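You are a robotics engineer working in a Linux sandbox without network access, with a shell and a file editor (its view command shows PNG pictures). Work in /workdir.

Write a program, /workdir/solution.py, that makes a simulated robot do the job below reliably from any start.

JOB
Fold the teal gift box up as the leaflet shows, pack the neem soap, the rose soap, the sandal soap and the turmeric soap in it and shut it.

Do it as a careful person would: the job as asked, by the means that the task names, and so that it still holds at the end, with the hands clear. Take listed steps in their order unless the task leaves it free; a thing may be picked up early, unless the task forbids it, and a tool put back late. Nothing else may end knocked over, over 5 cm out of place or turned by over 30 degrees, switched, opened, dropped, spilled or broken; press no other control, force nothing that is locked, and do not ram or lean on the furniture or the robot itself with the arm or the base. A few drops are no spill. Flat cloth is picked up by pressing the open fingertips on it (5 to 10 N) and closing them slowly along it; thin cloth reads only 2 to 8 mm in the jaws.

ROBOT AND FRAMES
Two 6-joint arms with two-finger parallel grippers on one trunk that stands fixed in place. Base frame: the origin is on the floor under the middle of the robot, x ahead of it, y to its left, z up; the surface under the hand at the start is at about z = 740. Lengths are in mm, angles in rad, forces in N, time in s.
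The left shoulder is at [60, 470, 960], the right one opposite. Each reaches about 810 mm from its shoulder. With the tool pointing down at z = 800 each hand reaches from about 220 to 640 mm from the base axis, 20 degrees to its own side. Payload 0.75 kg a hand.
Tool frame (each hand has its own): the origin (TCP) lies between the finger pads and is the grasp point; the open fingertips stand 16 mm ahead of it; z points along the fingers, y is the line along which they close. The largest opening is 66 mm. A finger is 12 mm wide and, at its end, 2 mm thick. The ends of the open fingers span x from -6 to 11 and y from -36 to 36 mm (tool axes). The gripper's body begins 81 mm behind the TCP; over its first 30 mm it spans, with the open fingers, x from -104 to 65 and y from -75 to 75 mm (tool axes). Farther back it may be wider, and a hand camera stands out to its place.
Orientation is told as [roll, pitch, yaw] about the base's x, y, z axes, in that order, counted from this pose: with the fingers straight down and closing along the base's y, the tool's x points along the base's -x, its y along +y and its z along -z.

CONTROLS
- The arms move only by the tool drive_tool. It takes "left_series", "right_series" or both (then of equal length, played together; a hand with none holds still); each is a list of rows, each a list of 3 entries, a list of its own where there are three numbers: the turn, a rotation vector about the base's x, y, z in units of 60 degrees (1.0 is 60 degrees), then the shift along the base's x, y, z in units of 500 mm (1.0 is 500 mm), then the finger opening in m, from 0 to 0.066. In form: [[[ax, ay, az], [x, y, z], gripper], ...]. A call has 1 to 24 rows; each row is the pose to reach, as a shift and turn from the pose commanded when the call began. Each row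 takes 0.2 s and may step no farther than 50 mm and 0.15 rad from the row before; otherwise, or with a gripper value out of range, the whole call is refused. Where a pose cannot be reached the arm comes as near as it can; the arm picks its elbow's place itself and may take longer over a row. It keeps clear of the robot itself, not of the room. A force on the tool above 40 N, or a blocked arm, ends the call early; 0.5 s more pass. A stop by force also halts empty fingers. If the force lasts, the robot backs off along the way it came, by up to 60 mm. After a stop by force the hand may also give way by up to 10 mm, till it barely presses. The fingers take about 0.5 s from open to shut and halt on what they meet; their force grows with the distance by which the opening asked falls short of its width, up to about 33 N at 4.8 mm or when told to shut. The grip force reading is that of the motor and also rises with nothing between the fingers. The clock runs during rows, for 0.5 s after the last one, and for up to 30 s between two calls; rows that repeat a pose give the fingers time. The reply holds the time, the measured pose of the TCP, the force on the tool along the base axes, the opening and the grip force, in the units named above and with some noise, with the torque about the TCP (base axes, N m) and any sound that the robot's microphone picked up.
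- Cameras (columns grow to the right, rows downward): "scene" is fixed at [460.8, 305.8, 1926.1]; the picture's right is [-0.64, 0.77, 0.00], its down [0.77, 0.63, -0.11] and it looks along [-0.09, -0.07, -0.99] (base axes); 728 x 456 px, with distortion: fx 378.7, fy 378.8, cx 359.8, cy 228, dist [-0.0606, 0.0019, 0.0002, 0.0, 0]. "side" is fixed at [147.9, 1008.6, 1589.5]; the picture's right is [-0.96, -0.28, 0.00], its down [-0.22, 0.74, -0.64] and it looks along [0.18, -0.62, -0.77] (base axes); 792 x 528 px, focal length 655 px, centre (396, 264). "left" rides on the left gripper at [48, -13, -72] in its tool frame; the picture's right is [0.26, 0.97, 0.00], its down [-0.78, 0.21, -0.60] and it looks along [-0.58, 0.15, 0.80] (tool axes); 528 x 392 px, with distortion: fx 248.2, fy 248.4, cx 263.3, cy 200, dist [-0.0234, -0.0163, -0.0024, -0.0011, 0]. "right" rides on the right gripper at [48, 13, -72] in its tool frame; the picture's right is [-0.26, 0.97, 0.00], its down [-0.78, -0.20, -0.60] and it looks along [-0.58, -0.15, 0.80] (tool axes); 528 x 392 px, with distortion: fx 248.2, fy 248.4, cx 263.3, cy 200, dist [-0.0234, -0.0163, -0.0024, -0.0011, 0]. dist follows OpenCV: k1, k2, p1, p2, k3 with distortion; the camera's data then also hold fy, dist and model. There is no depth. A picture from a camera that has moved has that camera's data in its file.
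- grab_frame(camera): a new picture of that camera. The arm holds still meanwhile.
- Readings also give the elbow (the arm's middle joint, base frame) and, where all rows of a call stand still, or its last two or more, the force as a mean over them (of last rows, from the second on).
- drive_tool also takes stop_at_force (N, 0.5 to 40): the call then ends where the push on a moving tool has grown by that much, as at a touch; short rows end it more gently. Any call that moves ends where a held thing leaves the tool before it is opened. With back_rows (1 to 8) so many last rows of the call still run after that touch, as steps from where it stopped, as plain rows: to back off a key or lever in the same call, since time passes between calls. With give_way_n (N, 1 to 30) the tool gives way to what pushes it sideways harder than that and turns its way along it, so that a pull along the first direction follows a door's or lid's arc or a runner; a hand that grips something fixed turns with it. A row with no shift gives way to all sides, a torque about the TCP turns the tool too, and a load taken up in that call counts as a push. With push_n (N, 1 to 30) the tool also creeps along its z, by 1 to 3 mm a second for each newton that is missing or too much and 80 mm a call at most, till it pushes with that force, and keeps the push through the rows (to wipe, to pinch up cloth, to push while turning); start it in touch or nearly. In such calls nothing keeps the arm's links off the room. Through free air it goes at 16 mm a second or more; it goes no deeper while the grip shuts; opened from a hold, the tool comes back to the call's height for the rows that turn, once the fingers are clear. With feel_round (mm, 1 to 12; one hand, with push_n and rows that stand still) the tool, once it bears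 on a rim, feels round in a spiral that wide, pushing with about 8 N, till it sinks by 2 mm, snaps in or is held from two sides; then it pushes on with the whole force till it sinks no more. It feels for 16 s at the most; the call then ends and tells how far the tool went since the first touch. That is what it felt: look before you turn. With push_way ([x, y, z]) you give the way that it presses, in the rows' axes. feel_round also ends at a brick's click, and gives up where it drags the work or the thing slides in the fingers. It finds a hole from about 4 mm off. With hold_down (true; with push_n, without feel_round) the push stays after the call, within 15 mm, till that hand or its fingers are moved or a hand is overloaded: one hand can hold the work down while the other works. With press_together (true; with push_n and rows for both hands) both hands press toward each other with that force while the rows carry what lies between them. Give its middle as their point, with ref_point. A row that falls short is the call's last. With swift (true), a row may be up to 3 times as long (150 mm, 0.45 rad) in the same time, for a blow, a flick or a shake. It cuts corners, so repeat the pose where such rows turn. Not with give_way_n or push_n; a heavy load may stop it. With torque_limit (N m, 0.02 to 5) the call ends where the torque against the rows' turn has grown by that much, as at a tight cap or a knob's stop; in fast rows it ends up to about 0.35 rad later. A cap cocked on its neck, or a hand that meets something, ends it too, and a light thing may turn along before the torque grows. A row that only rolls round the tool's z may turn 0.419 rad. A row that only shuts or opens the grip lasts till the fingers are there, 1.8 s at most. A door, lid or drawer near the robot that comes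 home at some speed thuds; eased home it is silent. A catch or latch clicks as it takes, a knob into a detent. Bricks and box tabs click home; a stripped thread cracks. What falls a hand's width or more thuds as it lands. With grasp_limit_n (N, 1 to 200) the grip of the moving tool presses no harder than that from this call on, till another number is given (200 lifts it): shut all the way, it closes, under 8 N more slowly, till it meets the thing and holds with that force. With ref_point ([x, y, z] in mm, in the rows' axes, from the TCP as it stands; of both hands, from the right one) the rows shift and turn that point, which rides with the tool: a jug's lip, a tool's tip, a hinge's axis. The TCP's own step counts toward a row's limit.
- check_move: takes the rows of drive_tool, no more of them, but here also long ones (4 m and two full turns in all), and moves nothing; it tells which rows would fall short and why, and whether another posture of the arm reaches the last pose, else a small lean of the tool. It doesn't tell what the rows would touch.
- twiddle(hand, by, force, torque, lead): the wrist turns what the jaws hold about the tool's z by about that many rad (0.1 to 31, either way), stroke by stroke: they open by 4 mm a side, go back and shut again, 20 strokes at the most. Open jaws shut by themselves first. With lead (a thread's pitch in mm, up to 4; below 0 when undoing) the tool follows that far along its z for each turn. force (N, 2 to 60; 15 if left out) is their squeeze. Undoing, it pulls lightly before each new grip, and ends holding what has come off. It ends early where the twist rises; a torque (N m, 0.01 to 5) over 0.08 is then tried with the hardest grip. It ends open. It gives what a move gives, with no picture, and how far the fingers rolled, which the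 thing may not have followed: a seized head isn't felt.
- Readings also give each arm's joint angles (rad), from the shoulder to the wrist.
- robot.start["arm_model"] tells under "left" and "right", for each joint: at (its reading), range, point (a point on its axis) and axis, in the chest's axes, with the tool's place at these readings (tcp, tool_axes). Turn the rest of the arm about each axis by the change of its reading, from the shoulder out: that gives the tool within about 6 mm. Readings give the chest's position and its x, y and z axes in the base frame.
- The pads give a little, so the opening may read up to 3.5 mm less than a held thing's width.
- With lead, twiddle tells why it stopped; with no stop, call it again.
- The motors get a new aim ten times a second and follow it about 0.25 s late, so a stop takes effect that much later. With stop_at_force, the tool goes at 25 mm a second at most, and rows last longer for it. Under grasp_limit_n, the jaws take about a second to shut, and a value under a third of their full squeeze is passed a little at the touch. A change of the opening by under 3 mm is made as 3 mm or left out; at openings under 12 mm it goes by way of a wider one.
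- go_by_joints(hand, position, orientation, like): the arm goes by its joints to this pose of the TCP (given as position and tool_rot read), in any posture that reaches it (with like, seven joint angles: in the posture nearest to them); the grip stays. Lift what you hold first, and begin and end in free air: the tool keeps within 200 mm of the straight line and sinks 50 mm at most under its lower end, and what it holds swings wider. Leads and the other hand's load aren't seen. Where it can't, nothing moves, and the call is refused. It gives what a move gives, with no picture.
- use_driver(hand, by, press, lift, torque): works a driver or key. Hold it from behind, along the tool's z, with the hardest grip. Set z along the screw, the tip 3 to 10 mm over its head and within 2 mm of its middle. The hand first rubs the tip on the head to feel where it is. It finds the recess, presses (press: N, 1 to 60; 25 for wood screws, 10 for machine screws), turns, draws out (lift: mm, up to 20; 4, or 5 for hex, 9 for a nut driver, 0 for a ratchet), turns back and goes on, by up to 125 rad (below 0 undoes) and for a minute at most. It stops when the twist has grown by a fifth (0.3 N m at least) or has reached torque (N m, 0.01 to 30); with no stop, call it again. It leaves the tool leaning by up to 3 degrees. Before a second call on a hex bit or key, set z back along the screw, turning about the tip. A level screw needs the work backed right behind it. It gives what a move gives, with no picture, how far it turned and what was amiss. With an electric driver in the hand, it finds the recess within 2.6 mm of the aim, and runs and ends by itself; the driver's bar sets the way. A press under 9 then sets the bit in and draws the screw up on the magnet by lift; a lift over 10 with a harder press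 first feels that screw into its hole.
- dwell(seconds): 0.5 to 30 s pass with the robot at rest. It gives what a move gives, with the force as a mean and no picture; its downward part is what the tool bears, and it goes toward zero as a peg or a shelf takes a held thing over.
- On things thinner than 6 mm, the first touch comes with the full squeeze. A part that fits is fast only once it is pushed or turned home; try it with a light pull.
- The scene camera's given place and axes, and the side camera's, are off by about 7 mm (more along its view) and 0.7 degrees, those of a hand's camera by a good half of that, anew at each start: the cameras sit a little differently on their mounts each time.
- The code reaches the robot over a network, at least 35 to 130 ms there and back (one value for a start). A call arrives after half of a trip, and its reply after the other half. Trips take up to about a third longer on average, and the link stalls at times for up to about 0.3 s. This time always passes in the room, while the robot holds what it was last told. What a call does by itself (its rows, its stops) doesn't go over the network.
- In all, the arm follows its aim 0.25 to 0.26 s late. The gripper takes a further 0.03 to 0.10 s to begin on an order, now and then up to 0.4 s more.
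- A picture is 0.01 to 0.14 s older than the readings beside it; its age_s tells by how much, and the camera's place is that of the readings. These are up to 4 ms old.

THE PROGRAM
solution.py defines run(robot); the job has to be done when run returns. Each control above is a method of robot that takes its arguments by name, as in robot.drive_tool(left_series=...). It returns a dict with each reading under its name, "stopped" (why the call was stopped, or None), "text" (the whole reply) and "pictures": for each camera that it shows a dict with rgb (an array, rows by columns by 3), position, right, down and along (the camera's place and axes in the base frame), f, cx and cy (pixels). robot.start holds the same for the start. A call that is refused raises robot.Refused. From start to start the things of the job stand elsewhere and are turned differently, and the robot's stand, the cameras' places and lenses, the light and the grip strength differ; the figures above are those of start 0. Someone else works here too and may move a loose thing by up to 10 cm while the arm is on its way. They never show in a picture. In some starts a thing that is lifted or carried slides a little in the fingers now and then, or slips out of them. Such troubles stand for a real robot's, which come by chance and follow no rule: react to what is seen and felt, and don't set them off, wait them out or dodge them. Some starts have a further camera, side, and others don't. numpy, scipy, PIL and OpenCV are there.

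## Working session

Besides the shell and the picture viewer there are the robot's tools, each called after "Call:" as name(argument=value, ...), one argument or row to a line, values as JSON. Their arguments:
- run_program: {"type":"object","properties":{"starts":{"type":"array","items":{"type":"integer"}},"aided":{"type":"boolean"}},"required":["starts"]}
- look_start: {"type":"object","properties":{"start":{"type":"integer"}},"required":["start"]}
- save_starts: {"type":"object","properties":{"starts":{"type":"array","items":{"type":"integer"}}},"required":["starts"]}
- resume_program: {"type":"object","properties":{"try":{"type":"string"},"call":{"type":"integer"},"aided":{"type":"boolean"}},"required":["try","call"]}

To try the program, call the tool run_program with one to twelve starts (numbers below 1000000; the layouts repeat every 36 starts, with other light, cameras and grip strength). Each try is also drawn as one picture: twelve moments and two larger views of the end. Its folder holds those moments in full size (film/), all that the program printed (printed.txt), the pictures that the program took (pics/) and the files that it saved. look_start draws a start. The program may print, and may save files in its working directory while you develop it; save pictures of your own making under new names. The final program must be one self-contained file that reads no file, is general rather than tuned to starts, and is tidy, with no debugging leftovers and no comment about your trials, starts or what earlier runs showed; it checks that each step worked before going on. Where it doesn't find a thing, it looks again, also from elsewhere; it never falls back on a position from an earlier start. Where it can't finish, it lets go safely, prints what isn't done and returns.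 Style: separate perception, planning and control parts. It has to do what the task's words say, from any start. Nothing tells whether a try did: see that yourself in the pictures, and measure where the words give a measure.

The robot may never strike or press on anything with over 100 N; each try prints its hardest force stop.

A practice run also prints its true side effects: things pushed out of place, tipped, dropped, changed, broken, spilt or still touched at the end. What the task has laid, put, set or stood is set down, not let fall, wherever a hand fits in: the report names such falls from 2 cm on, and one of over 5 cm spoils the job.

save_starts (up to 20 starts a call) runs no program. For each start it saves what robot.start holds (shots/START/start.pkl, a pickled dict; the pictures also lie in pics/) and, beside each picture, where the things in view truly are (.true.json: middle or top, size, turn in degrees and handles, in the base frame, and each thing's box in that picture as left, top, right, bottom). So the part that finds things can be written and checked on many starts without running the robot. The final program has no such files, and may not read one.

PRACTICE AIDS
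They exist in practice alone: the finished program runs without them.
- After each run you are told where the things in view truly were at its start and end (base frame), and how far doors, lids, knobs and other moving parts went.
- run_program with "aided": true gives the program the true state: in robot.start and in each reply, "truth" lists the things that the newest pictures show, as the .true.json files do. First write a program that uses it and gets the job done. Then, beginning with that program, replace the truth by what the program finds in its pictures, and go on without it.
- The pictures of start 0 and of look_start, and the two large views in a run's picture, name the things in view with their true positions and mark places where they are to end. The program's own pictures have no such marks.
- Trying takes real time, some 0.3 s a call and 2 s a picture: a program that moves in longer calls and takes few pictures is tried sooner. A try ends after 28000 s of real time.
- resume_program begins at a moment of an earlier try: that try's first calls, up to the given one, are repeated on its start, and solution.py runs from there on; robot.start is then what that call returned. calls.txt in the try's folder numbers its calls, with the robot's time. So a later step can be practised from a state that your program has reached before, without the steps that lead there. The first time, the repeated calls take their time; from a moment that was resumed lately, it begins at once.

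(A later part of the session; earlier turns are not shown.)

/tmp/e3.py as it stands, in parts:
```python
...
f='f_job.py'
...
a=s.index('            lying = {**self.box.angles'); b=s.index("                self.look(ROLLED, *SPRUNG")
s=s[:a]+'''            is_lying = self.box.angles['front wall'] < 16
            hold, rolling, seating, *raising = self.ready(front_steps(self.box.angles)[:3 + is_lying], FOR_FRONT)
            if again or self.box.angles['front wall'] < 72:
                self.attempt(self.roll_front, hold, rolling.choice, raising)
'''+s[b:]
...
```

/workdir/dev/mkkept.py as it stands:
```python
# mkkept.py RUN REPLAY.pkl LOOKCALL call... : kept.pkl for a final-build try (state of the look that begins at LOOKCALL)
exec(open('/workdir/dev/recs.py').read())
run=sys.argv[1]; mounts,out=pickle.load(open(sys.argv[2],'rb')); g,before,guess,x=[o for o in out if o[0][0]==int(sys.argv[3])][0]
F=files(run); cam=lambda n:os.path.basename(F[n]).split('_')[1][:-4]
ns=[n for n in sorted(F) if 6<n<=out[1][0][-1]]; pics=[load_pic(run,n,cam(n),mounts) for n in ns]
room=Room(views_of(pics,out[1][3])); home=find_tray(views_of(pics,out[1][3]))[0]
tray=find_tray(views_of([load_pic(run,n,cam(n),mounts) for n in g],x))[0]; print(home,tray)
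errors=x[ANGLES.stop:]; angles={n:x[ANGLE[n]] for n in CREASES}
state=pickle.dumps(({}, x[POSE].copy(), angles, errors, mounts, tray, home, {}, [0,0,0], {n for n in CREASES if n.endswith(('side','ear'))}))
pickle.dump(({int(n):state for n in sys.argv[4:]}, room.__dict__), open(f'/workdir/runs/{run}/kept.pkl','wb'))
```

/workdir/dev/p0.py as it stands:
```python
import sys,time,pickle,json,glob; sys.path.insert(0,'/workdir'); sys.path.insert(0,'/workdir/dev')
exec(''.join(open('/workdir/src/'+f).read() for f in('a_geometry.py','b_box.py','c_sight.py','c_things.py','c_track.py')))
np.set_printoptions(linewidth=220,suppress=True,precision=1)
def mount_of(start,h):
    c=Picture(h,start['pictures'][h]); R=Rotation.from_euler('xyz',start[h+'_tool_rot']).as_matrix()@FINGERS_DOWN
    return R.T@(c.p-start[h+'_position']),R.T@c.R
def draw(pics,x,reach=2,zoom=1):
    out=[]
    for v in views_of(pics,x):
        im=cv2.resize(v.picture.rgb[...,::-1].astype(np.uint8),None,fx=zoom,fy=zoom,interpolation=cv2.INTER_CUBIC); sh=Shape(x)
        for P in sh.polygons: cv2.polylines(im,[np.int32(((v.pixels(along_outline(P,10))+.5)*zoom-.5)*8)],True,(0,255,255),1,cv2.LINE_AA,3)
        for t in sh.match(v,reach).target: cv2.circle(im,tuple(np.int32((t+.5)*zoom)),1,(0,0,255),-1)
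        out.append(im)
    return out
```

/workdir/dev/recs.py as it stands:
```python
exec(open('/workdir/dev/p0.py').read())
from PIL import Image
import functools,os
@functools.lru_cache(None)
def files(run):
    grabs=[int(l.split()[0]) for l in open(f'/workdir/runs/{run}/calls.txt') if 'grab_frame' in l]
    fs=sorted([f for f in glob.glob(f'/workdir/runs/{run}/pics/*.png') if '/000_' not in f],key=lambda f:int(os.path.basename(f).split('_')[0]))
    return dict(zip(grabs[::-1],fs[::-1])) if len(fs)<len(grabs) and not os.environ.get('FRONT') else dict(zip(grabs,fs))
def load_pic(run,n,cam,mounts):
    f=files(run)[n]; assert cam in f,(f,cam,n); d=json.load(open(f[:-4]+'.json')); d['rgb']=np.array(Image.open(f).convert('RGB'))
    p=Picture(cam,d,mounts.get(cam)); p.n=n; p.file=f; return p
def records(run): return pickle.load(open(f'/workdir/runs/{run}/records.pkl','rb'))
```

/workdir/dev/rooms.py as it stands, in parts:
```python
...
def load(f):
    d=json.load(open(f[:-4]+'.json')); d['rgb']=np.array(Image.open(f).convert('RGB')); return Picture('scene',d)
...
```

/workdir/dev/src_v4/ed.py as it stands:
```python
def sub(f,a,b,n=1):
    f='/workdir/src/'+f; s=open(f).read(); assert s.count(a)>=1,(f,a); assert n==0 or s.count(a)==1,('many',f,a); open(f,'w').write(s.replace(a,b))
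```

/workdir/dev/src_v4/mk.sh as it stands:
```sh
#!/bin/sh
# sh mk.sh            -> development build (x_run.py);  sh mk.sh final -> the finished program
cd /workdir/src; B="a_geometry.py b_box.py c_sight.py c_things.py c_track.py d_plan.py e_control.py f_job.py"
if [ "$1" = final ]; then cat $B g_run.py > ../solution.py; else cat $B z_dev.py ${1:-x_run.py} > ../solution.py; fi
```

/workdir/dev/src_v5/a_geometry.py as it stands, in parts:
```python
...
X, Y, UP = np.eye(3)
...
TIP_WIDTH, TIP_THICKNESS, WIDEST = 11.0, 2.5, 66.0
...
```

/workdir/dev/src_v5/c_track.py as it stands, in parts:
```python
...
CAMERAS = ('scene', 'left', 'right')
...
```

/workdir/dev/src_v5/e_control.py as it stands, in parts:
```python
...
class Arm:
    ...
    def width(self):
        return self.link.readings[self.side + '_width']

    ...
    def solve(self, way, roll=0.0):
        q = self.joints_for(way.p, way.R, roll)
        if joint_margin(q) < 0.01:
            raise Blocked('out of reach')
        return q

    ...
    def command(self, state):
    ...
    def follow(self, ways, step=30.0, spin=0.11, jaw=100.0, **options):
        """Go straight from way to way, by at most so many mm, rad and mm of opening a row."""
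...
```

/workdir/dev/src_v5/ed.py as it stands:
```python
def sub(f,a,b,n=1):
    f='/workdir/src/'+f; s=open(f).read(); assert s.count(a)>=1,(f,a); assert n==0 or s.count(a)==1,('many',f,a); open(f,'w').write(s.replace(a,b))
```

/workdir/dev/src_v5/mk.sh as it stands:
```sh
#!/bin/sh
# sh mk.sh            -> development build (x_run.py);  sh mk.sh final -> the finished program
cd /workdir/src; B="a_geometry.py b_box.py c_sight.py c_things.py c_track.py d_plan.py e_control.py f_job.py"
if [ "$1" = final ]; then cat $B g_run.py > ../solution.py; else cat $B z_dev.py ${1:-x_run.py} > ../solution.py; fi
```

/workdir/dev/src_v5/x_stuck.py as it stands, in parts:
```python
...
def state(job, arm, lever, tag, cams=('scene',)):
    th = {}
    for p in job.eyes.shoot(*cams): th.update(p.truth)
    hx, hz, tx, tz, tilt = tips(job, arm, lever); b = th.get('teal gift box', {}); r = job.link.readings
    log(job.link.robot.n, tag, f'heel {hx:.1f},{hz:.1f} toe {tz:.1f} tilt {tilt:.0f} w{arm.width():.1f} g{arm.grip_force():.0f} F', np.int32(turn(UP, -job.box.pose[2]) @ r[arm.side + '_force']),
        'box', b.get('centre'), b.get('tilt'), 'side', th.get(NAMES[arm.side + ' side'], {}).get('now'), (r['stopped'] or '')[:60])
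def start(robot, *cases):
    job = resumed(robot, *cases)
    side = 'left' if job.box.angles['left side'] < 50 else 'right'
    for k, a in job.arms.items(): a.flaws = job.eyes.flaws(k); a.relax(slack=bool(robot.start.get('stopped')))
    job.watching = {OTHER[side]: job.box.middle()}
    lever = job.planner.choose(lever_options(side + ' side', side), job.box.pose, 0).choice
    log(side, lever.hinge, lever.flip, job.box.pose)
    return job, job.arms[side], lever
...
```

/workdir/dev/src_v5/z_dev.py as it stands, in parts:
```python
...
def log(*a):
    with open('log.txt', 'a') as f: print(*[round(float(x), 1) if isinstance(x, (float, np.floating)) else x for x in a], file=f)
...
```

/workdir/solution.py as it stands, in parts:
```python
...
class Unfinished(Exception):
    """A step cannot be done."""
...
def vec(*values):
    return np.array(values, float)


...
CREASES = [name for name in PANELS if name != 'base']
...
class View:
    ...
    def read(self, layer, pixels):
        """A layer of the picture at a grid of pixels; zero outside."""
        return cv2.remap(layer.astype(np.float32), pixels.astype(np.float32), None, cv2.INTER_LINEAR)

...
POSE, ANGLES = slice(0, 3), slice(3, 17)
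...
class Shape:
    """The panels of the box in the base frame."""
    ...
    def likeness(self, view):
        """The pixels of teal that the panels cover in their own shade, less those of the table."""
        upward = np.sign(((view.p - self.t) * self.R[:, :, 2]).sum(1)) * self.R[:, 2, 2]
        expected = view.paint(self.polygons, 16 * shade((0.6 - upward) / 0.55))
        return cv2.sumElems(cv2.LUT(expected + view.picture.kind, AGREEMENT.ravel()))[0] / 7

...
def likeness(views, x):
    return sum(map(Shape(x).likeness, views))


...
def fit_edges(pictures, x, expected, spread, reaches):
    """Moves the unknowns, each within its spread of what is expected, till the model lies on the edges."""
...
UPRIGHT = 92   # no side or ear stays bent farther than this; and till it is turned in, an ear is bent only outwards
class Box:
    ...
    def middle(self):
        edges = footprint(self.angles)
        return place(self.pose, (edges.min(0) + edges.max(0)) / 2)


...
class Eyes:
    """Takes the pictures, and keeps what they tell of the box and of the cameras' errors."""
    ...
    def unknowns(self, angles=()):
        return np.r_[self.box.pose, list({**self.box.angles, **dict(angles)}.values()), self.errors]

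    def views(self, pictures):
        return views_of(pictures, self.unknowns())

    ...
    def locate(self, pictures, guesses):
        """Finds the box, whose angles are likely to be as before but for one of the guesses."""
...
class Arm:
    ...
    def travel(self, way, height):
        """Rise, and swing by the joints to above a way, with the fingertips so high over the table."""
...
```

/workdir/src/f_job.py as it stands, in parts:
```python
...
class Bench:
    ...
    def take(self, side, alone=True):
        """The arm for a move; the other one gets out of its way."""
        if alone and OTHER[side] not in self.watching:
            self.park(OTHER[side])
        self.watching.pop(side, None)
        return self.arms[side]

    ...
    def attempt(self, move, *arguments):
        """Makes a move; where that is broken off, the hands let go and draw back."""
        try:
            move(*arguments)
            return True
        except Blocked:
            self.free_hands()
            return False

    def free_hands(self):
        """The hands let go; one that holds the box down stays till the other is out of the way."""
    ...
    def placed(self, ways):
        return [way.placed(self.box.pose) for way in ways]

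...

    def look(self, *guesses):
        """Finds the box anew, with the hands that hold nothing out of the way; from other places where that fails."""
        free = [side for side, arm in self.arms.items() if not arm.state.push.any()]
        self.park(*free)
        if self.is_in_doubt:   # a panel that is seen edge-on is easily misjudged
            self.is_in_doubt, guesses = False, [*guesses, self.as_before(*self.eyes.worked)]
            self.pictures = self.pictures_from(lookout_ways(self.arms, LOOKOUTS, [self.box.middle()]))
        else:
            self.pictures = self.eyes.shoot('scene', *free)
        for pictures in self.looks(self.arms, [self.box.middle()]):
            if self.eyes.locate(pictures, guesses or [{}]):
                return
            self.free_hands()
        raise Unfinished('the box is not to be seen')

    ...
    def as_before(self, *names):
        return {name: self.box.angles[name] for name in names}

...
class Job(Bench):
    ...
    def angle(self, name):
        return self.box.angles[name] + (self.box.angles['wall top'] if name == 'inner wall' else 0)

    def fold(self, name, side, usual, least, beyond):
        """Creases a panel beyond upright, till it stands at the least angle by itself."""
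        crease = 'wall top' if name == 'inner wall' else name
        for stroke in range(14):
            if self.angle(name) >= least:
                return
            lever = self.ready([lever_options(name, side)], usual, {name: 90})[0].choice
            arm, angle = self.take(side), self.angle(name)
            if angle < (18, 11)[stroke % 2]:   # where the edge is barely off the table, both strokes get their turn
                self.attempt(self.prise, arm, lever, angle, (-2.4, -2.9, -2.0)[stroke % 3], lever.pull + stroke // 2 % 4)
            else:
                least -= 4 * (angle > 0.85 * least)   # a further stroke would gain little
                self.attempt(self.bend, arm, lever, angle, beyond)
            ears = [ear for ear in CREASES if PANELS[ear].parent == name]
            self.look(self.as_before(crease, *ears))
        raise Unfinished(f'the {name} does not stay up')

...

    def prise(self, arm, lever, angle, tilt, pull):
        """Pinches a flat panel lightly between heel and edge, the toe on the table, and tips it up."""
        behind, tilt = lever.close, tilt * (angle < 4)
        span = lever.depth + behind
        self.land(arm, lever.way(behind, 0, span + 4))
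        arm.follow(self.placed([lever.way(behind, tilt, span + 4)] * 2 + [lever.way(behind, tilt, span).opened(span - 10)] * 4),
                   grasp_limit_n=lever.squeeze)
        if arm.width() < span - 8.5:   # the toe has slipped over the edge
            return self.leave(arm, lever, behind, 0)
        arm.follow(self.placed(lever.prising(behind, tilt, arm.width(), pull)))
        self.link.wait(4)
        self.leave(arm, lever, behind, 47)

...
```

View /tmp/m.png

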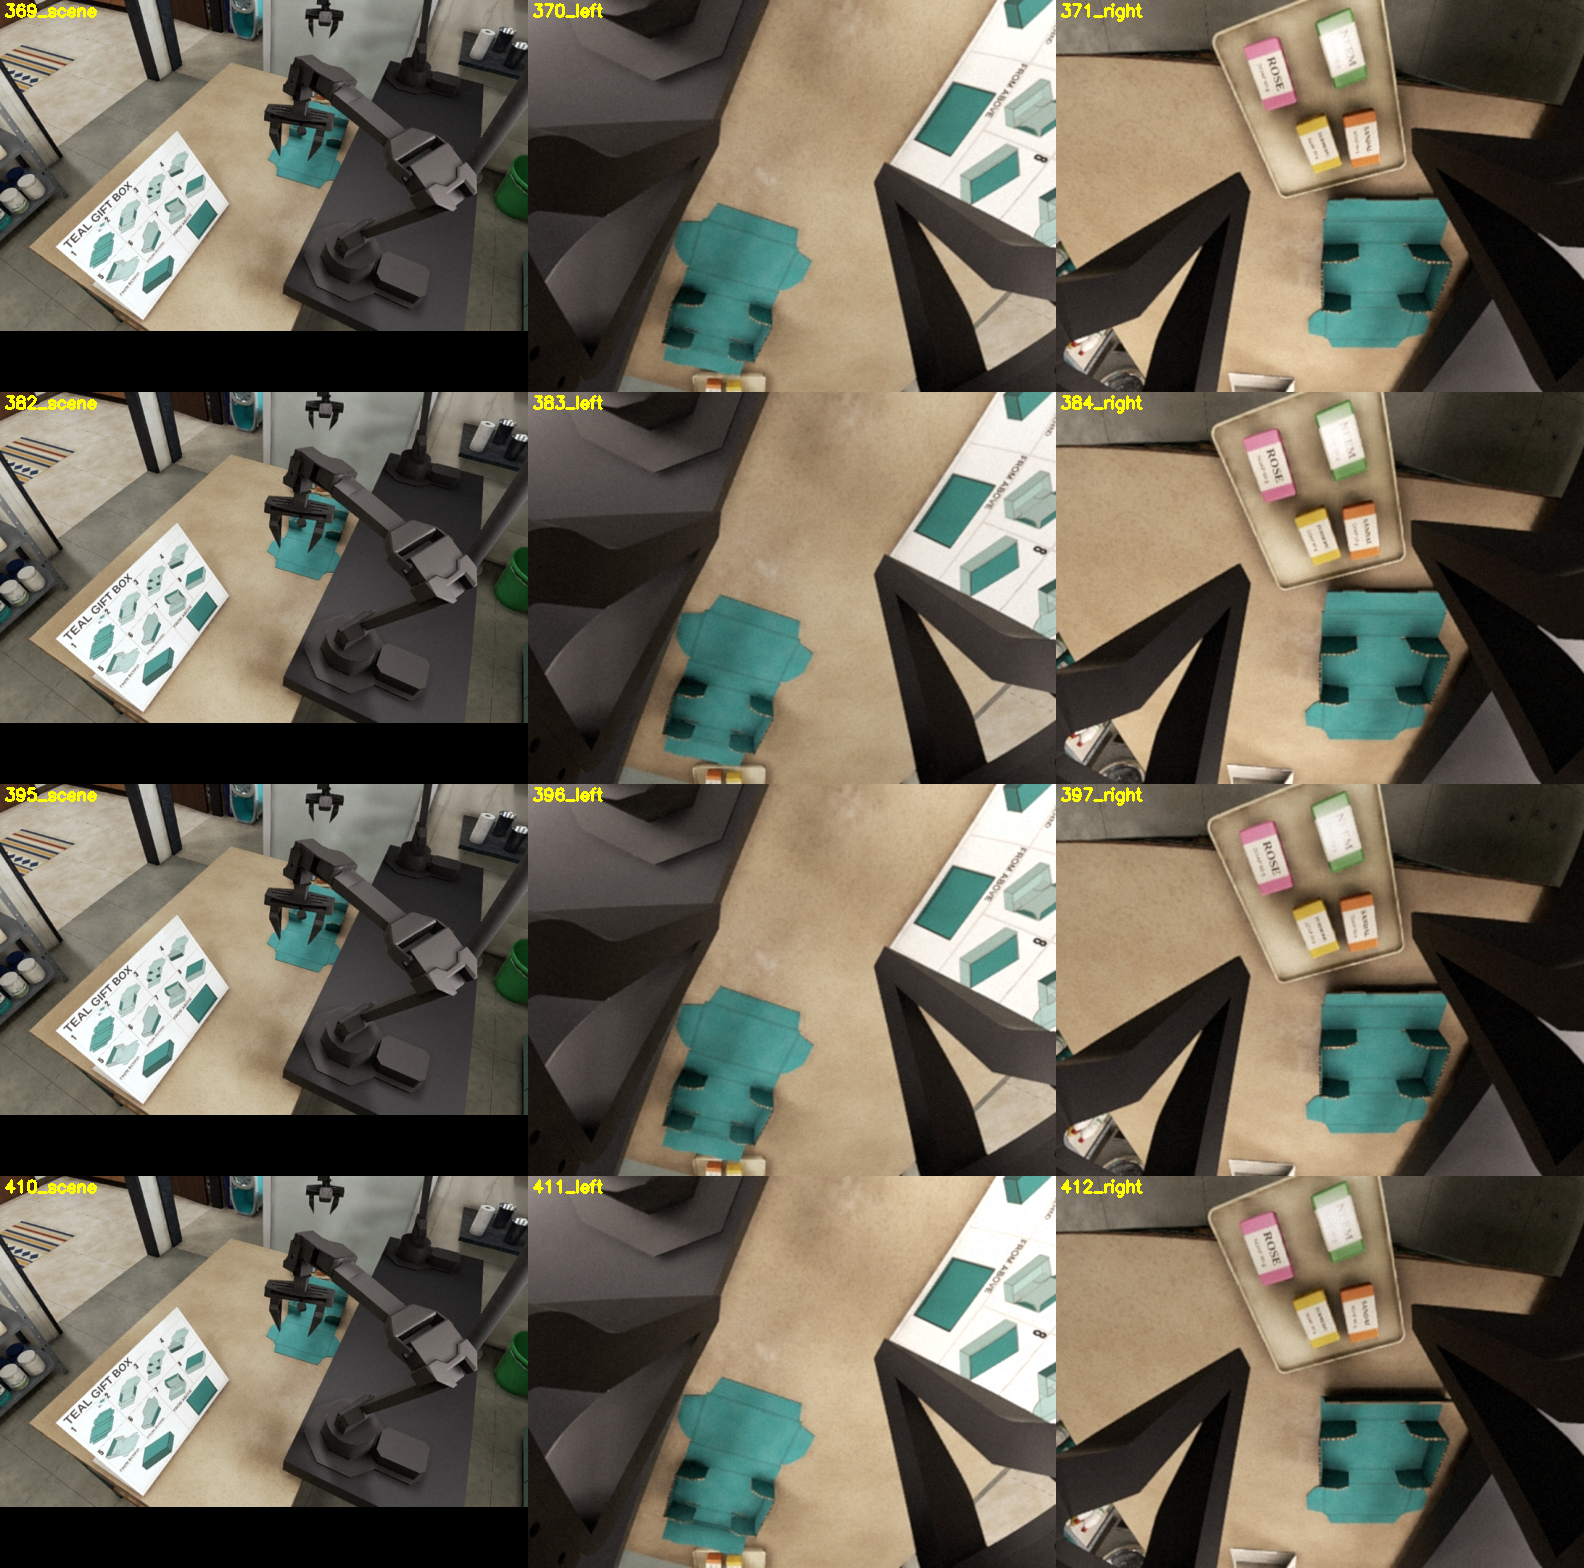

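```bash
cd /workdir; cat > dev/iw2.py <<'EOF'
exec(open('/workdir/dev/recs.py').read())
class Fake: pass
run='136_start1071'; mounts,out=pickle.load(open(f'/tmp/replay_{run}.pkl','rb')); x=out[-1][3]
r=Fake(); r.start=pickle.load(open('/workdir/shots/1071/start.pkl','rb')); eyes=Eyes(r); eyes.errors=x[ANGLES.stop:]
eyes.box.pose=vec(338,-50,95); eyes.box.angles={n:(85. if n.endswith(('ear','side')) else 0.) for n in CREASES}
eyes.worked={n for n in CREASES if n.endswith(('ear','side'))}
for n in eyes.worked: eyes.limits[n]=UPRIGHT
for g in (326,339,352,365,380,395,410,425,440,453,468,483,556):
    pics=[load_pic(run,g+i,c,mounts) for i,c in enumerate(('scene','left','right'))]
    ok=eyes.locate(pics,[{} if g in(326,453) else {'wall top':eyes.box.angles['wall top']}]); a=eyes.box.angles
    print(g,ok,np.round(eyes.box.pose),[round(a[n]) for n in('front wall','wall top','inner wall')],flush=True)
    if g in (380,410,556):
        V=eyes.views(pics)
        for wt in (20,30,40,50,60,70,80):
            y=eyes.unknowns({'wall top':wt,'inner wall':0,'front wall':0}); f=fit_edges(pics,y,y,np.r_[20,20,5,np.full(14,.5),0*eyes.errors],(5,3,2,2))
            print('     ',wt,[round(Shape(y).likeness(v)) for v in V],f.agreeing,f.contradicted)
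EOF
OMP_NUM_THREADS=1 python3 dev/iw2.py 2>&1 | cut -c1-150; sed -n '/^SWEEPS/,+4p;/^PARKING/,+6p;/^LOOKOUTS/,+3p' solution.py; sed -n 1085,1119p solution.py
```

```text
326 True [342. -59.  96.] [1, 0, 0]
339 True [341. -58.  96.] [1, 21, 0]
352 True [342. -57.  96.] [2, 19, 1]
365 True [342. -56.  96.] [3, 33, 1]
380 True [344. -53.  96.] [4, 40, 1]
      20 [5830, 14853, 10563] 264 67
      30 [5884, 15052, 11256] 268 16
      40 [5904, 15180, 11738] 275 1
      50 [5900, 15198, 11758] 283 1
      60 [5873, 15178, 11786] 297 1
      70 [5833, 15062, 11592] 270 9
      80 [5762, 14823, 11373] 269 9
395 True [346. -49.  95.] [5, 36, 1]
410 True [346. -48.  95.] [6, 33, 2]
      20 [5843, 14951, 10307] 278 66
      30 [5902, 15153, 10924] 285 12
      40 [5919, 15282, 11423] 281 1
      50 [5911, 15290, 11443] 293 1
      60 [5890, 15281, 11514] 303 1
      70 [5857, 15175, 11361] 289 6
      80 [5787, 14936, 11147] 285 9
425 True [348. -42.  95.] [3, 48, 1]
440 True [349. -40.  95.] [3, 52, 1]
453 True [339. -59.  95.] [3, 52, 1]
468 True [339. -54.  95.] [4, 40, 2]
483 True [342. -49.  94.] [5, 36, 2]
556 True [342. -53.  95.] [5, 35, 2]
      20 [5802, 14819, 10306] 273 65
      30 [5854, 15014, 10936] 272 17
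      40 [5871, 15148, 11568] 281 1
      50 [5867, 15157, 11596] 290 0
      60 [5841, 15165, 11709] 299 0
      70 [5802, 15059, 11566] 283 6
      80 [5731, 14835, 11346] 274 9
SWEEPS = {name: np.arange(-50 if name.endswith('ear') else 0, 111, 10) for name in CREASES}   # where creases are looked for
UPRIGHT = 92   # no side or ear stays bent farther than this; and till it is turned in, an ear is bent only outwards


class Box:
PARKING = {'left': (270, 400, 340), 'right': (470, -360, 260)}
LOOKOUTS = ((440, 220, 240), (330, 130, 220), (460, 100, 220))   # for the left hand; mirrored for the right
LOOKOUTS = ((440, 220, 240), (330, 130, 220), (460, 100, 220))   # for the left hand; mirrored for the right




def lookout_ways(sides, lookouts, targets):
def lookout_ways(sides, lookouts, targets):
    return {side: [watching_way(x, sign(side) * y, height, target) for x, y, height in lookouts for target in targets]
            for side in sides}
def viewing_way(x, y, height, heading, lean):
    """The open hand at a place over the table, its camera looking along the heading."""
    ahead = turn(UP, heading) @ X
    return Way(vec(x, y, TABLE + height), axes(ahead * sin(lean) - UP * cos(lean), np.cross(UP, ahead)), WIDEST)


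def watching_way(x, y, height, target):
    """The open hand at a place, its camera seeing the target through the gap between the fingers."""
    dx, dy = target[:2] - (x, y)
    slant = np.degrees(np.arctan2(np.hypot(dx, dy) + 48, height + 72))
    return viewing_way(x, y, height, np.degrees(np.arctan2(dy, dx)), np.clip(slant - 58, -22, 20))


def calibrating_ways(side):
    """Views of the blank in the middle of the table, from postures that tell the joints' errors apart."""
    s = sign(side)
    return [viewing_way(x, s * y, 150, s * heading, lean) for x, y, heading, lean in (
        (420, 160, -135, 25), (240, 160, -135, -25), (280, 80, -30, 25), (280, -40, 30, -25),
        (460, 60, 30, 25), (480, 120, 120, -25))]


# Where the hands wait (x, y, height). The right arm stays low and stretched, for a drying rack hangs over it.
PARKING = {'left': (270, 400, 340), 'right': (470, -360, 260)}
LOOKOUTS = ((440, 220, 240), (330, 130, 220), (460, 100, 220))   # for the left hand; mirrored for the right


def lookout_ways(sides, lookouts, targets):
    return {side: [watching_way(x, sign(side) * y, height, target) for x, y, height in lookouts for target in targets]
            for side in sides}


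Option = namedtuple('Option', 'side ways choice farthest', defaults=[900.0])   # one manner of doing a step
FLIPS = (1, -1)   # the two ways round of a pair of fingers
```

```bash
cd /workdir && python3 dev/mkkept.py 136_start1070 /tmp/replay_136_start1070.pkl 155 166 167 168 && cd src && cat > x_stuck2.py <<'EOF'
exec_src = None
EOF
sed -n '1,/^def run/p' x_stuck.py | sed '$d' > x_stuck2.py && cat >> x_stuck2.py <<'EOF'
def run(robot):
    job, arm, lever = start(robot, ('136_start1070', 166), ('136_start1070', 167), ('136_start1070', 168))
    state(job, arm, lever, 'start', CAMERAS)
    behind, tilt = lever.close, 47
    way = lever.way(behind, tilt, arm.width())._replace(push=-UP * 16 - 4 * lever.outward).placed(job.box.pose)
    arm.state = arm.state._replace(q=arm.solve(way, arm.state.q[5]), push=way.push, gap=arm.width()); arm.commanded = arm.command(arm.state)
    arm.follow(job.placed([lever.way(behind, tilt, WIDEST, press=9)]), jaw=8); state(job, arm, lever, 'open', ('scene', 'right'))
    for share, height in ((1, 0), (0.75, 0), (0.5, 0), (0.5, 3), (0.5, 25)):
        arm.follow(job.placed([lever.way(behind, share * tilt, WIDEST, height)]), step=20); state(job, arm, lever, f'{share} {height}', ('scene', 'right'))
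    print(open('log.txt').read())
EOF
sh mk.sh x_stuck2.py
```

```text
[ 371.5 -228.    91.5] [ 368.5 -340.5   90.9]
```

Call:
resume_program(
  try="136_start1070",
  call=166,
  aided=true,
)

```text
start 1070: the program ran to its end; ended at 355 s after 21 calls; force stops 0; side effects: soap dish was pushed out of place; picture: runs/138_start1070/film.png
truly, at the start (base frame, mm): teal gift box middle [366.0, 149.0, 741.0], turned -97.0 degrees; neem soap middle [426.0, -270.0, 754.0], turned -176.0 degrees; teal gift box inside top [368.0, 149.0, 743.0], turned -97.0 degrees; rose soap middle [424.0, -186.0, 754.0], turned 179.0 degrees; sandal soap middle [322.0, -273.0, 754.0], turned 177.0 degrees; turmeric soap middle [320.0, -189.0, 754.0], turned -177.0 degrees; teal gift box right side middle [350.0, 25.0, 741.0], turned to 0.0 degrees (shut 90.0, open 0.0); teal gift box front wall middle [276.0, 161.0, 741.0], turned to -0.0 degrees (shut 90.0, open 0.0); teal gift box right front ear middle [259.0, 36.0, 741.0], turned to -0.0 degrees (shut 90.0, open 0.0); teal gift box wall top middle [249.0, 164.0, 741.0], turned to -0.0 degrees (shut 90.0, open 0.0); teal gift box back wall middle [456.0, 138.0, 741.0], turned to -0.0 degrees (shut 90.0, open 0.0); teal gift box inner wall middle [222.0, 168.0, 741.0], turned to -0.0 degrees (shut 90.0, open 0.0); teal gift box right back ear middle [440.0, 14.0, 741.0], turned to 0.0 degrees (shut 90.0, open 0.0); teal gift box left side middle [382.0, 274.0, 741.0], turned to 0.0 degrees (shut 90.0, open 0.0); teal gift box left front ear middle [290.0, 286.0, 741.0], turned to -0.0 degrees (shut 90.0, open 0.0); guest soap tray middle [373.0, -230.0, 747.0], turned 91.0 degrees
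truly, at the end (base frame, mm): teal gift box middle [370.0, -43.0, 742.0], turned -67.0 degrees; neem soap middle [425.0, -389.0, 754.0], turned -176.0 degrees; teal gift box inside top [372.0, -43.0, 743.0], turned -67.0 degrees; rose soap middle [424.0, -305.0, 754.0], turned 179.0 degrees; sandal soap middle [321.0, -390.0, 754.0], turned 177.0 degrees; turmeric soap middle [320.0, -306.0, 754.0], turned -177.0 degrees; teal gift box right side middle [419.0, -157.0, 751.0], turned to 22.0 degrees (shut 90.0, open 0.0); teal gift box right front ear middle [334.0, -193.0, 751.0], turned to 0.2 degrees (shut 90.0, open 0.0); teal gift box right back ear middle [502.0, -121.0, 751.0], turned to 0.1 degrees (shut 90.0, open 0.0); teal gift box front wall middle [287.0, -79.0, 742.0], turned to 0.1 degrees (shut 90.0, open 0.0); teal gift box wall top middle [262.0, -90.0, 742.0], turned to -0.0 degrees (shut 90.0, open 0.0); teal gift box inner wall middle [237.0, -101.0, 742.0], turned to -0.0 degrees (shut 90.0, open 0.0); guest soap tray middle [372.0, -348.0, 747.0], turned 91.0 degrees; teal gift box back wall middle [454.0, -7.0, 742.0], turned to -0.0 degrees (shut 90.0, open 0.0); teal gift box right lid wing middle [580.0, -78.0, 742.0], turned to 0.6 degrees (shut 90.0, open 0.0); teal gift box left side middle [329.0, 51.0, 766.0], turned to 86.2 degrees (shut 90.0, open 0.0)
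truly, parts that move: teal gift box right side turns from 90 (shut) to 0 (open) degrees: 0 at the start, 0 to 22 on the way, 22 at the end; teal gift box front wall turns from 90 (shut) to 0 (open) degrees: -0 at the start, -0 to 0.2 on the way, 0.1 at the end; teal gift box right front ear turns from 90 (shut) to 0 (open) degrees: -0 at the start, -0 to 0.2 on the way, 0.2 at the end; teal gift box wall top turns from 90 (shut) to 0 (open) degrees: -0 at the start, -0 to -0 on the way, -0 at the end; teal gift box back wall turns from 90 (shut) to 0 (open) degrees: -0 at the start, -0.3 to 0.3 on the way, -0 at the end; teal gift box inner wall turns from 90 (shut) to 0 (open) degrees: -0 at the start, -0 to -0 on the way, -0 at the end; teal gift box right back ear turns from 90 (shut) to 0 (open) degrees: 0 at the start, 0 to 0.1 on the way, 0.1 at the end; teal gift box left side turns from 90 (shut) to 0 (open) degrees: 0 at the start, 0 to 145.7 on the way, 86.2 at the end
resumed 136_start1070 166
right [ -35. -102.    0.] 1 [371. -50.  25.]
169 start heel -19.4,1.2 toe 39.0 tilt -45 w48.4 g0 F [ -9 -12  22] box [366.0, -39.0, 741.0] 0 side 22.0 
172 open heel -20.7,0.9 toe 50.2 tilt -45 w64.3 g0 F [11 14  6] box [367.0, -37.0, 741.0] 0 side 22.0 
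175 1 0 heel -14.5,2.7 toe 54.4 tilt -47 w66.0 g0 F [ 7  6 -3] box [370.0, -41.0, 742.0] 0 side 22.0 
178 0.75 0 heel -13.3,1.4 toe 42.8 tilt -36 w65.7 g0 F [15 11 -3] box [371.0, -42.0, 742.0] 0 side 22.0 
181 0.5 0 heel -13.1,1.9 toe 30.7 tilt -24 w65.6 g0 F [14  9  0] box [371.0, -42.0, 742.0] 0 side 22.0 
184 0.5 3 heel -11.3,2.7 toe 31.7 tilt -24 w66.0 g0 F [ 5  3 -3] box [370.0, -43.0, 742.0] 0 side 22.0 
187 0.5 25 heel -10.0,19.8 toe 49.0 tilt -24 w66.0 g0 F [ 0  0 -8] box [370.0, -43.0, 742.0] 0 side 22.0
```

```bash
cd /workdir/src && python3 - <<'EOF'
from ed import sub
sub('f_job.py', '''    def look(self, *guesses):
        """Finds the box anew, with the hands that hold nothing out of the way; from other places where that fails."""''',
'''    def look(self, *guesses, if_lost=None):
        """Finds the box anew, with the hands that hold nothing out of the way.
        Where that fails, a given move is made first, and then it is looked for from other places."""''')
sub('f_job.py', '''                return
            self.free_hands()
        raise Unfinished('the box is not to be seen')''', '''                return
            if if_lost:
                self.attempt(if_lost)
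                if_lost = None
            self.free_hands()
        raise Unfinished('the box is not to be seen')''')
sub('f_job.py', '''            self.look(self.as_before(crease, *ears))
''', '''            self.look(self.as_before(crease, *ears), if_lost=partial(self.set_down, side, lever))
            if angle > 25 and self.angle(name) < min(least, angle + 6):   # a whole stroke should have gained more
                self.is_in_doubt = True
                self.look()
''')
sub('f_job.py', '''    def prise(self, arm, lever, angle, tilt, pull):''', '''    def set_down(self, side, lever):
        """The blank may hang on the heel: the hand takes it back to where it lay, and rocks upright against the table."""
        ways = self.placed([lever.way(lever.close, tilt, WIDEST, height)
                            for tilt, height in ((24, 25), (24, 0), (12, 0), (0, 0), (0, 3), (0, 25), (0, 60))])
        arm = self.take(side)
        arm.travel(ways[0], 110)
        arm.follow(ways, step=20)

    def prise(self, arm, lever, angle, tilt, pull):''')
s = open('x_stuck2.py').read()
s = s[:s.index('def run(robot)')] + '''def run(robot):
    job, arm, lever = start(robot, ('136_start1070', 170))
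    job.watching['right'] = job.box.middle()
    def lost():
        state(job, arm, lever, 'lost', CAMERAS); job.set_down('right', lever); state(job, arm, lever, 'set down', CAMERAS)
    try: job.look(job.as_before('right side'), if_lost=lost)
    except Unfinished as why: log(why)
    print(open('log.txt').read())
'''
open('x_stuck2.py', 'w').write(s)
EOF
cd .. && python3 dev/mkkept.py 136_start1070 /tmp/replay_136_start1070.pkl 155 170 && cd src && sh mk.sh x_stuck2.py && python3 -m py_compile ../solution.py
```

```text
[ 371.5 -228.    91.5] [ 368.5 -340.5   90.9]
```

Call:
resume_program(
  try="136_start1070",
  call=170,
  aided=true,
)

```text
start 1070: the program ran to its end; ended at 430 s after 46 calls; force stops 0; side effects: soap dish was pushed out of place; gift box is still touched; gift box right side is still touched; picture: runs/139_start1070/film.png
truly, at the start (base frame, mm): teal gift box middle [366.0, 149.0, 741.0], turned -97.0 degrees; neem soap middle [426.0, -270.0, 754.0], turned -176.0 degrees; teal gift box inside top [368.0, 149.0, 743.0], turned -97.0 degrees; rose soap middle [424.0, -186.0, 754.0], turned 179.0 degrees; sandal soap middle [322.0, -273.0, 754.0], turned 177.0 degrees; turmeric soap middle [320.0, -189.0, 754.0], turned -177.0 degrees; teal gift box right side middle [350.0, 25.0, 741.0], turned to 0.0 degrees (shut 90.0, open 0.0); teal gift box front wall middle [276.0, 161.0, 741.0], turned to -0.0 degrees (shut 90.0, open 0.0); teal gift box right front ear middle [259.0, 36.0, 741.0], turned to -0.0 degrees (shut 90.0, open 0.0); teal gift box wall top middle [249.0, 164.0, 741.0], turned to -0.0 degrees (shut 90.0, open 0.0); teal gift box back wall middle [456.0, 138.0, 741.0], turned to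 -0.0 degrees (shut 90.0, open 0.0); teal gift box inner wall middle [222.0, 168.0, 741.0], turned to -0.0 degrees (shut 90.0, open 0.0); teal gift box right back ear middle [440.0, 14.0, 741.0], turned to 0.0 degrees (shut 90.0, open 0.0); teal gift box left side middle [382.0, 274.0, 741.0], turned to 0.0 degrees (shut 90.0, open 0.0); teal gift box left front ear middle [290.0, 286.0, 741.0], turned to -0.0 degrees (shut 90.0, open 0.0); guest soap tray middle [373.0, -230.0, 747.0], turned 91.0 degrees
truly, at the end (base frame, mm): teal gift box middle [599.0, -381.0, 1033.0], turned -167.0 degrees; neem soap middle [425.0, -389.0, 754.0], turned -176.0 degrees; teal gift box inside top [598.0, -382.0, 1034.0], turned -167.0 degrees; rose soap middle [424.0, -305.0, 754.0], turned 179.0 degrees; sandal soap middle [321.0, -390.0, 754.0], turned 177.0 degrees; turmeric soap middle [320.0, -306.0, 754.0], turned -177.0 degrees; teal gift box right side middle [489.0, -404.0, 978.0], turned to 16.8 degrees (shut 90.0, open 0.0); teal gift box right front ear middle [476.0, -314.0, 965.0], turned to 0.2 degrees (shut 90.0, open 0.0); teal gift box right back ear middle [502.0, -493.0, 991.0], turned to 0.1 degrees (shut 90.0, open 0.0); teal gift box front wall middle [586.0, -292.0, 1020.0], turned to 0.1 degrees (shut 90.0, open 0.0); teal gift box wall top middle [582.0, -265.0, 1017.0], turned to -0.0 degrees (shut 90.0, open 0.0); teal gift box inner wall middle [578.0, -239.0, 1013.0], turned to -0.0 degrees (shut 90.0, open 0.0); teal gift box back wall middle [611.0, -470.0, 1045.0], turned to -0.5 degrees (shut 90.0, open 0.0); teal gift box right lid wing middle [526.0, -578.0, 1001.0], turned to 1.4 degrees (shut 90.0, open 0.0); teal gift box left side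 middle [674.0, -360.0, 1104.0], turned to 86.2 degrees (shut 90.0, open 0.0); teal gift box left front ear middle [666.0, -269.0, 1094.0], turned to -10.6 degrees (shut 90.0, open 0.0)
truly, parts that move: teal gift box right side turns from 90 (shut) to 0 (open) degrees: 0 at the start, 0 to 22 on the way, 16.8 at the end; teal gift box front wall turns from 90 (shut) to 0 (open) degrees: -0 at the start, -0 to 0.2 on the way, 0.1 at the end; teal gift box right front ear turns from 90 (shut) to 0 (open) degrees: -0 at the start, -0 to 0.2 on the way, 0.2 at the end; teal gift box wall top turns from 90 (shut) to 0 (open) degrees: -0 at the start, -0 to -0 on the way, -0 at the end; teal gift box back wall turns from 90 (shut) to 0 (open) degrees: -0 at the start, -0.7 to -0 on the way, -0.5 at the end; teal gift box inner wall turns from 90 (shut) to 0 (open) degrees: -0 at the start, -0 to -0 on the way, -0 at the end; teal gift box right back ear turns from 90 (shut) to 0 (open) degrees: 0 at the start, 0 to 0.1 on the way, 0.1 at the end; teal gift box left side turns from 90 (shut) to 0 (open) degrees: 0 at the start, 0 to 86.3 on the way, 86.2 at the end
resumed 136_start1070 170
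right [ -35. -102.    0.] 1 [371. -50.  25.]
173 t0 look [ 634 -383    4] e [37.4 -1.3 84.7] 5/344 UNSOUND ls=65(86) lbe=0 rs=48(20) 3.9s
176 lost heel 237.8,245.1 toe 244.9 tilt -9 w65.7 g0 F [ 0  1 -8] box [597.0, -382.0, 1039.0] 30 side 19.7 
181 set down heel -13.8,72.0 toe 70.1 tilt 2 w65.7 g0 F [-2  0 -9] box [373.0, -52.0, 858.0] 28 side 16.8 
  free_hands
196 t393 look [ 622 -342  -13] e [23.6 40.7 66.4] 5/585 UNSOUND ls=61(86) lbe=2 rs=24(17) 4.4s
  free_hands
208 t415 look [ 591 -435  219] e [ -5.7 -55.7 -61.4] 1/347 UNSOUND rs=0(17) 4.5s
  free_hands
216 t430 look [ 635 -231  -97] e [ 36.  149.8 -18.2] 3/627 UNSOUND rs=0(17) 4.2s
  free_hands
the box is not to be seen
```

```bash
cd /workdir; diff dev/src_v5/f_job.py src/f_job.py; ls src dev/src_v5; cat src/mk.sh
```

```text
93,94c93,95
<     def look(self, *guesses):
<         """Finds the box anew, with the hands that hold nothing out of the way; from other places where that fails."""
---
>     def look(self, *guesses, if_lost=None):
>         """Finds the box anew, with the hands that hold nothing out of the way.
>         Where that fails, a given move is made first, and then it is looked for from other places."""
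104a106,108
>             if if_lost:
>                 self.attempt(if_lost)
>                 if_lost = None
268c272,275
<             self.look(self.as_before(crease, *ears))
---
>             self.look(self.as_before(crease, *ears), if_lost=partial(self.set_down, side, lever))
>             if angle > 25 and self.angle(name) < min(least, angle + 6):   # a whole stroke should have gained more
>                 self.is_in_doubt = True
>                 self.look()
280a288,295
> 
>     def set_down(self, side, lever):
>         """The blank may hang on the heel: the hand takes it back to where it lay, and rocks upright against the table."""
>         ways = self.placed([lever.way(lever.close, tilt, WIDEST, height)
>                             for tilt, height in ((24, 25), (24, 0), (12, 0), (0, 0), (0, 3), (0, 25), (0, 60))])
>         arm = self.take(side)
>         arm.travel(ways[0], 110)
>         arm.follow(ways, step=20)
dev/src_v5:
a_geometry.py
b_box.py
c_sight.py
c_things.py
c_track.py
d_plan.py
e_control.py
ed.py
f_job.py
g_run.py
mk.sh
mock.py
x_ear.py
x_ear3.py
x_jam.py
x_lid.py
x_look.py
x_peek.py
x_peek2.py
x_prise.py
x_res.py
x_roll.py
x_run.py
x_stop.py
x_stuck.py
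z_dev.py

src:
a_geometry.py
b_box.py
c_sight.py
c_things.py
c_track.py
d_plan.py
e_control.py
ed.py
f_job.py
g_run.py
mk.sh
mock.py
x_ear.py
x_ear3.py
x_jam.py
x_lid.py
x_look.py
x_peek.py
x_peek2.py
x_prise.py
x_res.py
x_roll.py
x_run.py
x_stop.py
x_stuck.py
x_stuck2.py
z_dev.py
#!/bin/sh
# sh mk.sh            -> development build (x_run.py);  sh mk.sh final -> the finished program
cd /workdir/src; B="a_geometry.py b_box.py c_sight.py c_things.py c_track.py d_plan.py e_control.py f_job.py"
if [ "$1" = final ]; then cat $B g_run.py > ../solution.py; else cat $B z_dev.py ${1:-x_run.py} > ../solution.py; fi
```

```bash
cd /workdir/src; cp f_job.py ../dev/f_job_setdown.py; cp ../dev/src_v5/f_job.py f_job.py
python3 - <<'E'
s=open('f_job.py').read()
a="            self.look(self.as_before(crease, *ears))\n"
print(s.count(a))
s=s.replace(a,a+"""            if angle > 25 and self.angle(name) < min(least, angle + 6):   # a whole stroke should have gained more
                self.is_in_doubt = True
                self.look()
""")
open('f_job.py','w').write(s)
E
diff ../dev/src_v5/f_job.py f_job.py; for f in a_geometry b_box c_sight c_things c_track d_plan e_control g_run; do cmp $f.py ../dev/src_v5/$f.py; done
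sh mk.sh final; cd ..; python3 -m py_compile solution.py && cp solution.py dev/final_v6.py; diff dev/final_v5.py solution.py; sed -n 88,125p src/f_job.py; sed -n 235,290p src/f_job.py
```

```text
1
268a269,271
>             if angle > 25 and self.angle(name) < min(least, angle + 6):   # a whole stroke should have gained more
>                 self.is_in_doubt = True
>                 self.look()
1773a1774,1776
>             if angle > 25 and self.angle(name) < min(least, angle + 6):   # a whole stroke should have gained more
>                 self.is_in_doubt = True
>                 self.look()
        arm.press_flat(option.ways[0].placed(self.box.pose))
        return arm

    # ---- Looking

    def look(self, *guesses):
        """Finds the box anew, with the hands that hold nothing out of the way; from other places where that fails."""
        free = [side for side, arm in self.arms.items() if not arm.state.push.any()]
        self.park(*free)
        if self.is_in_doubt:   # a panel that is seen edge-on is easily misjudged
            self.is_in_doubt, guesses = False, [*guesses, self.as_before(*self.eyes.worked)]
            self.pictures = self.pictures_from(lookout_ways(self.arms, LOOKOUTS, [self.box.middle()]))
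        else:
            self.pictures = self.eyes.shoot('scene', *free)
        for pictures in self.looks(self.arms, [self.box.middle()]):
            if self.eyes.locate(pictures, guesses or [{}]):
                return
            self.free_hands()
        raise Unfinished('the box is not to be seen')

    def looks(self, sides, targets):
        """The pictures at hand; then new ones, with these hands looking at the targets from one lookout after another."""
        yield self.pictures
        for lookout in LOOKOUTS:
            self.pictures = self.pictures_from(lookout_ways(sides, [lookout], targets))
            yield self.pictures

    def as_before(self, *names):
        return {name: self.box.angles[name] for name in names}

    def pictures_from(self, views):
        """Pictures of each hand from its ways, and then of all cameras with the arms out of the way."""
        pictures = []
        for side, ways in views.items():
            for way in filter(self.arms[side].can_reach, ways):
                self.take(side).get_to(way, way.p[2] - TABLE - TIP[2])
                self.link.wait(0.5)
                pictures += self.eyes.shoot(side)
        self.planner = Planner(Room(self.eyes.views(self.pictures)))
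        self.look_for_tray()
        self.home = self.tray.copy() if self.home is None else self.home
        flat, usual = self.box.angles, vec(*FOR_BLANK[:2], self.box.pose[2])
        sides_up = {**flat, 'left side': 90, 'right side': 90}
        boxes = [(usual, flat), (FOR_RIGHT_SIDE, flat)] + [(pose, sides_up) for pose in np.linspace(FOR_RIGHT_SIDE, FOR_FRONT, 6)]
        self.move_tray(self.planner.tray_place(self.tray, boxes, 35, 690), sideways_first=True)
        goal = self.planner.box_place([lever_options('left side', 'left')], flat, [self.tray], usual, turnable=False)
        for _ in range(3):
            if np.linalg.norm((goal - self.box.pose)[:2]) > 30:
                self.attempt(self.slide, vec(*goal[:2], self.box.pose[2]))
                self.look()
        self.calibrate({side: calibrating_ways(side) for side in self.arms})

    # ---- Panels that lie flat

    def angle(self, name):
        return self.box.angles[name] + (self.box.angles['wall top'] if name == 'inner wall' else 0)

    def fold(self, name, side, usual, least, beyond):
        """Creases a panel beyond upright, till it stands at the least angle by itself."""
        crease = 'wall top' if name == 'inner wall' else name
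        for stroke in range(14):
            if self.angle(name) >= least:
                return
            lever = self.ready([lever_options(name, side)], usual, {name: 90})[0].choice
            arm, angle = self.take(side), self.angle(name)
            if angle < (18, 11)[stroke % 2]:   # where the edge is barely off the table, both strokes get their turn
                self.attempt(self.prise, arm, lever, angle, (-2.4, -2.9, -2.0)[stroke % 3], lever.pull + stroke // 2 % 4)
            else:
                least -= 4 * (angle > 0.85 * least)   # a further stroke would gain little
                self.attempt(self.bend, arm, lever, angle, beyond)
            ears = [ear for ear in CREASES if PANELS[ear].parent == name]
            self.look(self.as_before(crease, *ears))
            if angle > 25 and self.angle(name) < min(least, angle + 6):   # a whole stroke should have gained more
                self.is_in_doubt = True
                self.look()
        raise Unfinished(f'the {name} does not stay up')

    def land(self, arm, way):
        self.hover(arm, way, 65)
        arm.press_flat(way.placed(self.box.pose))

    def leave(self, arm, lever, behind, tilt):
        """Frees the panel while the heel still holds the card; rocks the heel off it, for it may have dug in; and rises."""
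        arm.state = arm.state._replace(gap=arm.width())
        arm.follow(self.placed([lever.way(behind, tilt, WIDEST, press=9)]), jaw=8)
        arm.follow(self.placed([lever.way(behind, share * tilt, WIDEST, height)
                                for share, height in ((1, 0), (0.75, 0), (0.5, 0), (0.5, 3), (0.5, 25), (0.3, 60))]), step=20)

    def prise(self, arm, lever, angle, tilt, pull):
        """Pinches a flat panel lightly between heel and edge, the toe on the table, and tips it up."""
        behind, tilt = lever.close, tilt * (angle < 4)
        span = lever.depth + behind
        self.land(arm, lever.way(behind, 0, span + 4))
        arm.follow(self.placed([lever.way(behind, tilt, span + 4)] * 2 + [lever.way(behind, tilt, span).opened(span - 10)] * 4),
```

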